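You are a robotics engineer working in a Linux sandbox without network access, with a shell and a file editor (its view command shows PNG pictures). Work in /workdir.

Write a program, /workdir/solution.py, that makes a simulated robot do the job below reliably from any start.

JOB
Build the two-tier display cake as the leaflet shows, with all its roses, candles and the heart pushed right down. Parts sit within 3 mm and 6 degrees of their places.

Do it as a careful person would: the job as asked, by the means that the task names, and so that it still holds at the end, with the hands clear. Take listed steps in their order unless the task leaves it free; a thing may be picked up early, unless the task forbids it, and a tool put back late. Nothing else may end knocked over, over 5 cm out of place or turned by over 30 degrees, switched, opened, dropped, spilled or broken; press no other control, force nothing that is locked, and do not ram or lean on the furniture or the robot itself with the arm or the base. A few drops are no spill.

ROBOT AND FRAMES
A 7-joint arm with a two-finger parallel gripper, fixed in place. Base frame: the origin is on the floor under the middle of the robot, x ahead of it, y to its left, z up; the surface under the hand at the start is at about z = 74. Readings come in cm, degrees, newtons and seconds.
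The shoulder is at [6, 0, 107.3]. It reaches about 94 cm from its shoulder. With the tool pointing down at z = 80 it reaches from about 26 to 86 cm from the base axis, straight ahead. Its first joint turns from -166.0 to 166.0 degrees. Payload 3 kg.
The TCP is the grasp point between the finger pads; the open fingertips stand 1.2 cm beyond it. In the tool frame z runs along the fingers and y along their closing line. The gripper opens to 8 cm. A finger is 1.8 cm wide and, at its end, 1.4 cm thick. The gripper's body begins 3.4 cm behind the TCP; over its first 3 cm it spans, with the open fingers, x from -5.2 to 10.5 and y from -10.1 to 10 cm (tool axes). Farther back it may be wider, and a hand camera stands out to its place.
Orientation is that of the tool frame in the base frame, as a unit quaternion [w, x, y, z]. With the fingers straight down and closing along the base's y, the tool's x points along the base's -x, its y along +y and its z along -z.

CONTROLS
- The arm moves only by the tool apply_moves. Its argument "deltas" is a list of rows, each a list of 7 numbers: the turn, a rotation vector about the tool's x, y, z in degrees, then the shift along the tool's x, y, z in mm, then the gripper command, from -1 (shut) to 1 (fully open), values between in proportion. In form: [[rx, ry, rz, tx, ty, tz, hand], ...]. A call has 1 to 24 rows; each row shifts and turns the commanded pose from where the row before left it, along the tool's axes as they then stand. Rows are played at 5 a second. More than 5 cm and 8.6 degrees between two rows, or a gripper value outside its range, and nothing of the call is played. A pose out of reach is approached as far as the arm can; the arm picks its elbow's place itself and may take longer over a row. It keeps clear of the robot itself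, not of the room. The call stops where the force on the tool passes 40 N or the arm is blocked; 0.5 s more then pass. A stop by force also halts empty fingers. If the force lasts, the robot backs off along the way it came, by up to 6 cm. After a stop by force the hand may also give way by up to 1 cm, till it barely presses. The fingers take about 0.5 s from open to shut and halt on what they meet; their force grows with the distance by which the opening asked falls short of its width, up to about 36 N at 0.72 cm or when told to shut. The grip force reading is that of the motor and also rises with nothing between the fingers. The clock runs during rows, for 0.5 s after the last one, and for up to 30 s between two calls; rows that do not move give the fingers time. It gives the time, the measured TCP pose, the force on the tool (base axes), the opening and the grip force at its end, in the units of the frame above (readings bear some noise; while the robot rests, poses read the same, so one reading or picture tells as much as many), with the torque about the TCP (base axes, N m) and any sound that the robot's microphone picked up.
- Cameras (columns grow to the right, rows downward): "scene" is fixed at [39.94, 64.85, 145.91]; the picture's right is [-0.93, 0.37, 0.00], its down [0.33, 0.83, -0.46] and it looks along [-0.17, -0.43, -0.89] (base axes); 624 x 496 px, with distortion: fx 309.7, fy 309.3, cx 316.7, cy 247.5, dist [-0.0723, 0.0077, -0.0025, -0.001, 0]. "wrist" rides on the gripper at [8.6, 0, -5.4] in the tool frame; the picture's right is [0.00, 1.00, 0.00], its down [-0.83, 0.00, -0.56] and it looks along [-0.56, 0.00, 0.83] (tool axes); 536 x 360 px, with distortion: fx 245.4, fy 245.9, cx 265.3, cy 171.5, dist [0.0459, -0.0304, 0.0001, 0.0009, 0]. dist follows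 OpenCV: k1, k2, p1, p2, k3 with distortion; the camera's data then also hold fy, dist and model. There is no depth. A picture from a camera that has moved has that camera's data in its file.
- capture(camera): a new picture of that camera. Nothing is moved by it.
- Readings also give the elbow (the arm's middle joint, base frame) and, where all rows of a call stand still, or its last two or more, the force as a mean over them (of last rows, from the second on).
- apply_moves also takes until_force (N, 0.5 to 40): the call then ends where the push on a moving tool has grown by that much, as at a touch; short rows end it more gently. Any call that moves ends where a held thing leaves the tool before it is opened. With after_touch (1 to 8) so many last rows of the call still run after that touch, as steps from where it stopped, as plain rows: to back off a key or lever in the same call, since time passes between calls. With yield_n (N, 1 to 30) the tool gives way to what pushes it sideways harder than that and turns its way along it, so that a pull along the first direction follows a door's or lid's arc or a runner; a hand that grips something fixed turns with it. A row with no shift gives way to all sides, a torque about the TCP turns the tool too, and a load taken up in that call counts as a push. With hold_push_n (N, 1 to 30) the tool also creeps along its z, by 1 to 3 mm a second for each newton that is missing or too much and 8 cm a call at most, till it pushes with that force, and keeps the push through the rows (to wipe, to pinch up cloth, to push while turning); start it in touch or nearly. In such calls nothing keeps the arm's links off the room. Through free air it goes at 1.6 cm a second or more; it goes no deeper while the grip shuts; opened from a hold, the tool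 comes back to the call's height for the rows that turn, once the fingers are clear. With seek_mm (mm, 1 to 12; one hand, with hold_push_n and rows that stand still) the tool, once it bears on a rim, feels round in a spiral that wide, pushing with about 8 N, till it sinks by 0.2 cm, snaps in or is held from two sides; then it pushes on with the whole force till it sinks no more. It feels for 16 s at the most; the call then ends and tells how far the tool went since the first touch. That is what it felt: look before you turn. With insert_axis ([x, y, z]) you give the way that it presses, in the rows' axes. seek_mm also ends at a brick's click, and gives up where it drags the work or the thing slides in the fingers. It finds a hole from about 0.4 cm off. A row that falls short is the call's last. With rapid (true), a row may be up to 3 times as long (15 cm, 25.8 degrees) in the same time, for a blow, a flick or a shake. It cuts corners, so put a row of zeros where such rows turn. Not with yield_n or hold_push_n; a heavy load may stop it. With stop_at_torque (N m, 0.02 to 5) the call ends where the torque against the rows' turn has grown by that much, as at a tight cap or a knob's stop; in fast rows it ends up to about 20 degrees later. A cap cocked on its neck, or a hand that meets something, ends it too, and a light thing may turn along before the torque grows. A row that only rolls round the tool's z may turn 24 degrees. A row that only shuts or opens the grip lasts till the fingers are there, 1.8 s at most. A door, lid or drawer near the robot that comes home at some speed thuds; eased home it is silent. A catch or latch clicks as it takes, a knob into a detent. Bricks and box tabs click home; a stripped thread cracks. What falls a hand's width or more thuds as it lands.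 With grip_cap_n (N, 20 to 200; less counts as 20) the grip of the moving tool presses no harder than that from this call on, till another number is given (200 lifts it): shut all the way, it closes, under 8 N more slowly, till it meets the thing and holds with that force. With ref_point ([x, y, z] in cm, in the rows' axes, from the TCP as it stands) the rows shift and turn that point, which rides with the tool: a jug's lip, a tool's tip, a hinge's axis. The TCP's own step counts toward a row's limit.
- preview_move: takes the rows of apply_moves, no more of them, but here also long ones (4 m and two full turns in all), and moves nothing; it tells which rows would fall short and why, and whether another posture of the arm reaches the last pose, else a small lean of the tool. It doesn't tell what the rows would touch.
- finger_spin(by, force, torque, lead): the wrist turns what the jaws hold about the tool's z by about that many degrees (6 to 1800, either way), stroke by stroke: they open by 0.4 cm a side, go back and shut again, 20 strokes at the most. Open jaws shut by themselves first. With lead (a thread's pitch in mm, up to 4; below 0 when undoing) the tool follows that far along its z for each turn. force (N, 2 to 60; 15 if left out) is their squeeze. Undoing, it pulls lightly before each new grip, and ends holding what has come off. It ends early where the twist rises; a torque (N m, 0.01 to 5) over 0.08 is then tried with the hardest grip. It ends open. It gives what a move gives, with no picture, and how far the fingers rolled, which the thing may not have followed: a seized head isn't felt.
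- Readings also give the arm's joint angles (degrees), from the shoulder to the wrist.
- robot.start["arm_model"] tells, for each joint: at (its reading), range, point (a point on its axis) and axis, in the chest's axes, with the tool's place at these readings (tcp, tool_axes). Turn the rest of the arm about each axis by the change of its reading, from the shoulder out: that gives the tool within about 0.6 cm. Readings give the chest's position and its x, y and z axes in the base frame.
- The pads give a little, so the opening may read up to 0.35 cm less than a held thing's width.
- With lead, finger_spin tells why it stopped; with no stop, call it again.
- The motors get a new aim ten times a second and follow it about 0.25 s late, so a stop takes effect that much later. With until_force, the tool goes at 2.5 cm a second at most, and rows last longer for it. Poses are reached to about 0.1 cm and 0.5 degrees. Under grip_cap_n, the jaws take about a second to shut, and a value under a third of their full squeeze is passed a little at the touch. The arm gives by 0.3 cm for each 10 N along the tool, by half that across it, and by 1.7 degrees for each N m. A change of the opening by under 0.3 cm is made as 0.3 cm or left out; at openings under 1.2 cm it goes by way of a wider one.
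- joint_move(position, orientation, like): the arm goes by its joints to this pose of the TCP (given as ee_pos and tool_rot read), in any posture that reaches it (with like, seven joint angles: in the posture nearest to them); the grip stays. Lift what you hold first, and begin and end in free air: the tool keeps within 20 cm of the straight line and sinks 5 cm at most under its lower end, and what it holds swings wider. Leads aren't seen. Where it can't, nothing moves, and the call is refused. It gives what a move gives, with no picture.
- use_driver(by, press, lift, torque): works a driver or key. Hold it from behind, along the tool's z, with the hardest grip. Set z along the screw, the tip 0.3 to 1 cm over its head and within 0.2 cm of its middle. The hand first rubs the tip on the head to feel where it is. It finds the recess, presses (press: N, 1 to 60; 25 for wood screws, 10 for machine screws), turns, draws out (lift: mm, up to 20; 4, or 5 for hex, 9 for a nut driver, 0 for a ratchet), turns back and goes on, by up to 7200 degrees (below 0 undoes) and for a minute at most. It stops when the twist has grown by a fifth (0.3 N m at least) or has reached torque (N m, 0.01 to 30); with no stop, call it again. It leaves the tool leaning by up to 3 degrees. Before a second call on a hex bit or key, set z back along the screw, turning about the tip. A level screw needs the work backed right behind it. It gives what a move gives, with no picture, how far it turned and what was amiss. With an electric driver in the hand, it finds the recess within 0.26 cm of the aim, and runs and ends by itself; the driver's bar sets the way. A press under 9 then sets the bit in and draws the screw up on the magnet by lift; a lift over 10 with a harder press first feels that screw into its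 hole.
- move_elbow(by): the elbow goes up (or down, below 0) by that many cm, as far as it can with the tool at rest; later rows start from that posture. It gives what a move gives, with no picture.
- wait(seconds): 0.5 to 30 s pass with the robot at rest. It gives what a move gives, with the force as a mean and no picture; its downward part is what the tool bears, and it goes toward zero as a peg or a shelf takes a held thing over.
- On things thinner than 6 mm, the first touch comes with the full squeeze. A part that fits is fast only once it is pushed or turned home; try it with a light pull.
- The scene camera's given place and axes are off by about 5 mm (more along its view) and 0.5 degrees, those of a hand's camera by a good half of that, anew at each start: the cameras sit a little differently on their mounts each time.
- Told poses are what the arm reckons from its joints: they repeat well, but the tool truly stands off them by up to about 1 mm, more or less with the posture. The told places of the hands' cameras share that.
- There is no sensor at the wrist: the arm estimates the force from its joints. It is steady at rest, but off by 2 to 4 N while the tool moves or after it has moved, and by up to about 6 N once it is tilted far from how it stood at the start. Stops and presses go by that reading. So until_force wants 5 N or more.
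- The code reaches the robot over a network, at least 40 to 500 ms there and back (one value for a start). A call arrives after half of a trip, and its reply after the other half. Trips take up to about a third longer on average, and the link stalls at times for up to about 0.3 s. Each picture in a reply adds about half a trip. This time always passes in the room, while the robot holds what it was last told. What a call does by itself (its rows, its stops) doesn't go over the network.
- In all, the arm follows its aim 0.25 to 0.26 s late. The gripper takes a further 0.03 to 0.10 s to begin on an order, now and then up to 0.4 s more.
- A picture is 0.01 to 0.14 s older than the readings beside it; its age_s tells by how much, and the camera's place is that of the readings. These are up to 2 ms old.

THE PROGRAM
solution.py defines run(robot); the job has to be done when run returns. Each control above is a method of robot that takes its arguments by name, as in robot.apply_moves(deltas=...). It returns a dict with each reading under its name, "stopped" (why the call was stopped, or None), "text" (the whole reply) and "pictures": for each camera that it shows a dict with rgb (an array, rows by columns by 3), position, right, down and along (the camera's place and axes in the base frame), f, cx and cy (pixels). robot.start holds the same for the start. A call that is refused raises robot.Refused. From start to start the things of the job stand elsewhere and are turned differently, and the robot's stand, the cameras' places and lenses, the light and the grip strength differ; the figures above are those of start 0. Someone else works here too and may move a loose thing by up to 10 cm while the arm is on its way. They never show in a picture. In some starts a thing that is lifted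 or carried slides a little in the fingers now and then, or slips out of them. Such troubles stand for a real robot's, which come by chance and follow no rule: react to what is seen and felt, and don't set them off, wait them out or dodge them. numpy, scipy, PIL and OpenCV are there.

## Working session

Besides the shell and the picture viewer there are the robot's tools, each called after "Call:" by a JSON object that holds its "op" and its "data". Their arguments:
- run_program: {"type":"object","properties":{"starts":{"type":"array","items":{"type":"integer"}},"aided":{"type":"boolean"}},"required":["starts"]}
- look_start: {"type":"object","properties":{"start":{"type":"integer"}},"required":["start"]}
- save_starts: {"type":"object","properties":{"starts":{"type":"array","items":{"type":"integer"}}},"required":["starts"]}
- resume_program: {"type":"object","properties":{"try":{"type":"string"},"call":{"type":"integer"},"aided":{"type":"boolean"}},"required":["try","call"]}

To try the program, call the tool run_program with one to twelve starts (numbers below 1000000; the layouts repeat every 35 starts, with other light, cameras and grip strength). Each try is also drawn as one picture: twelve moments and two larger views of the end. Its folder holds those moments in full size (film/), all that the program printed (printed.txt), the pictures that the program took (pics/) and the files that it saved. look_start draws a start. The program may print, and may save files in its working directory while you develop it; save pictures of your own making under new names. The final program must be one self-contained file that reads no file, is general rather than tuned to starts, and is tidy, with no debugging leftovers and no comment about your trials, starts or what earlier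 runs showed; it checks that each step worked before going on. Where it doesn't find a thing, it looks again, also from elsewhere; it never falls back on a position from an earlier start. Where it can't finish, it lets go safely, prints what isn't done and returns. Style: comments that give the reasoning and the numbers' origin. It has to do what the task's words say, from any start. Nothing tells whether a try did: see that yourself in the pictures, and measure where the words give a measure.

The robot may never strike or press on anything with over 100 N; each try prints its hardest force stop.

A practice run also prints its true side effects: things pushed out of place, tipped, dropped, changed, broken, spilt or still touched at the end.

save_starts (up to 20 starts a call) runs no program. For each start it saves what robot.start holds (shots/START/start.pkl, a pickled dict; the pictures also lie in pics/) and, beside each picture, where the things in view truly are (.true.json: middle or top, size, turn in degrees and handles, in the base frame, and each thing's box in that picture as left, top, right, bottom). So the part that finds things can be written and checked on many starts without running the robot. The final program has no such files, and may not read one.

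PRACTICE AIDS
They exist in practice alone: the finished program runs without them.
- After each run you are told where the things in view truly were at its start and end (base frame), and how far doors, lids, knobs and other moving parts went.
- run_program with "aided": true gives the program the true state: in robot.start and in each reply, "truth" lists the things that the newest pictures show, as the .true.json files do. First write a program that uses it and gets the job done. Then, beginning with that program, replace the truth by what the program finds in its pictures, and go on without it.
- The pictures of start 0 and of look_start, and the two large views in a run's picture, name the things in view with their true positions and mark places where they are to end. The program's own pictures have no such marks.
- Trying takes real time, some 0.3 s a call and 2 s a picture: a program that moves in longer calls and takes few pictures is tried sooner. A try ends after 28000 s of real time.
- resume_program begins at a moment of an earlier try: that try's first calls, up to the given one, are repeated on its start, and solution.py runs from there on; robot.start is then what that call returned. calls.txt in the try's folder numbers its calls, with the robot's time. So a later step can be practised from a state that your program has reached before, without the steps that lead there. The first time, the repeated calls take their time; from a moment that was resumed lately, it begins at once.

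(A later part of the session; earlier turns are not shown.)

View /workdir/tmp/b.png

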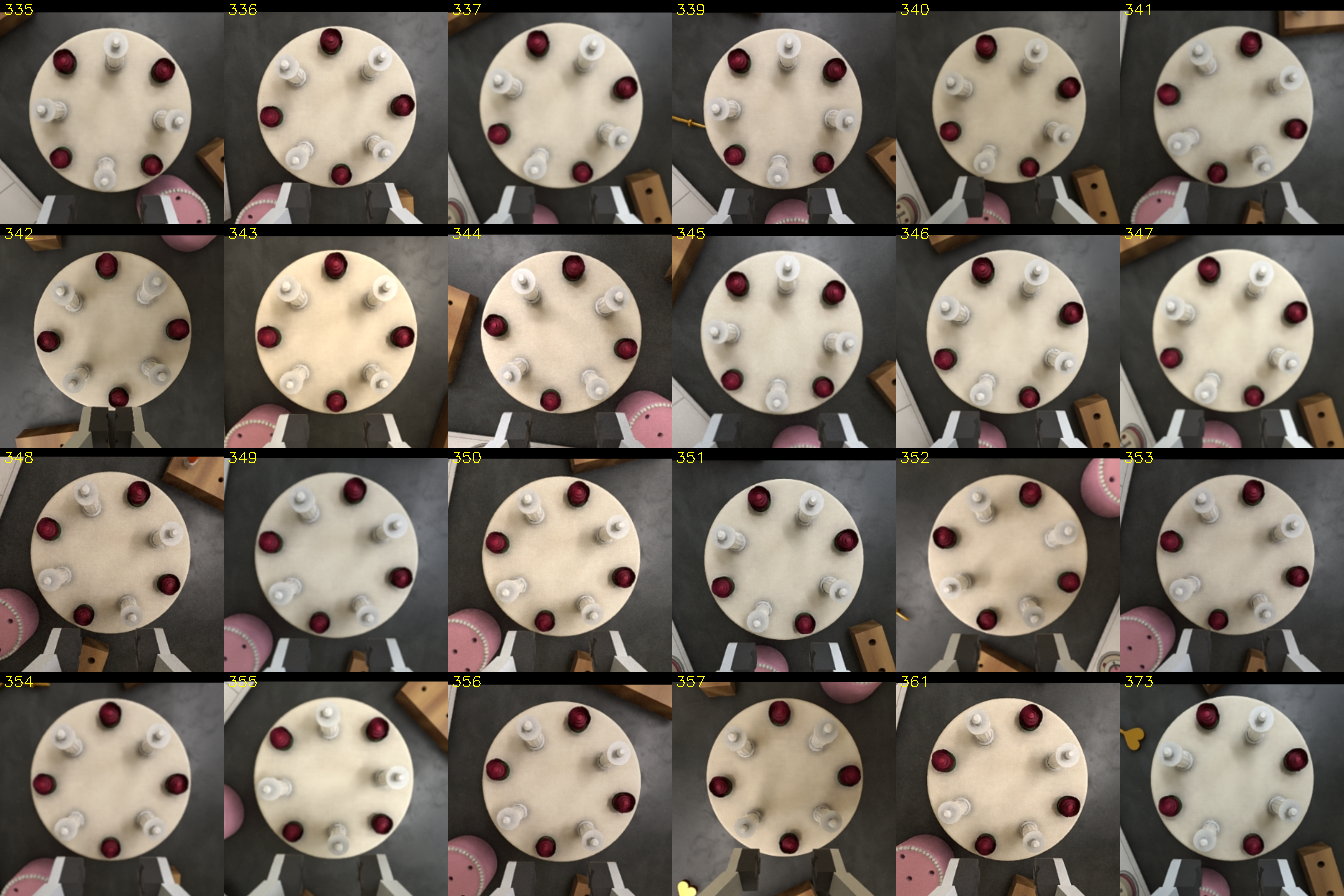

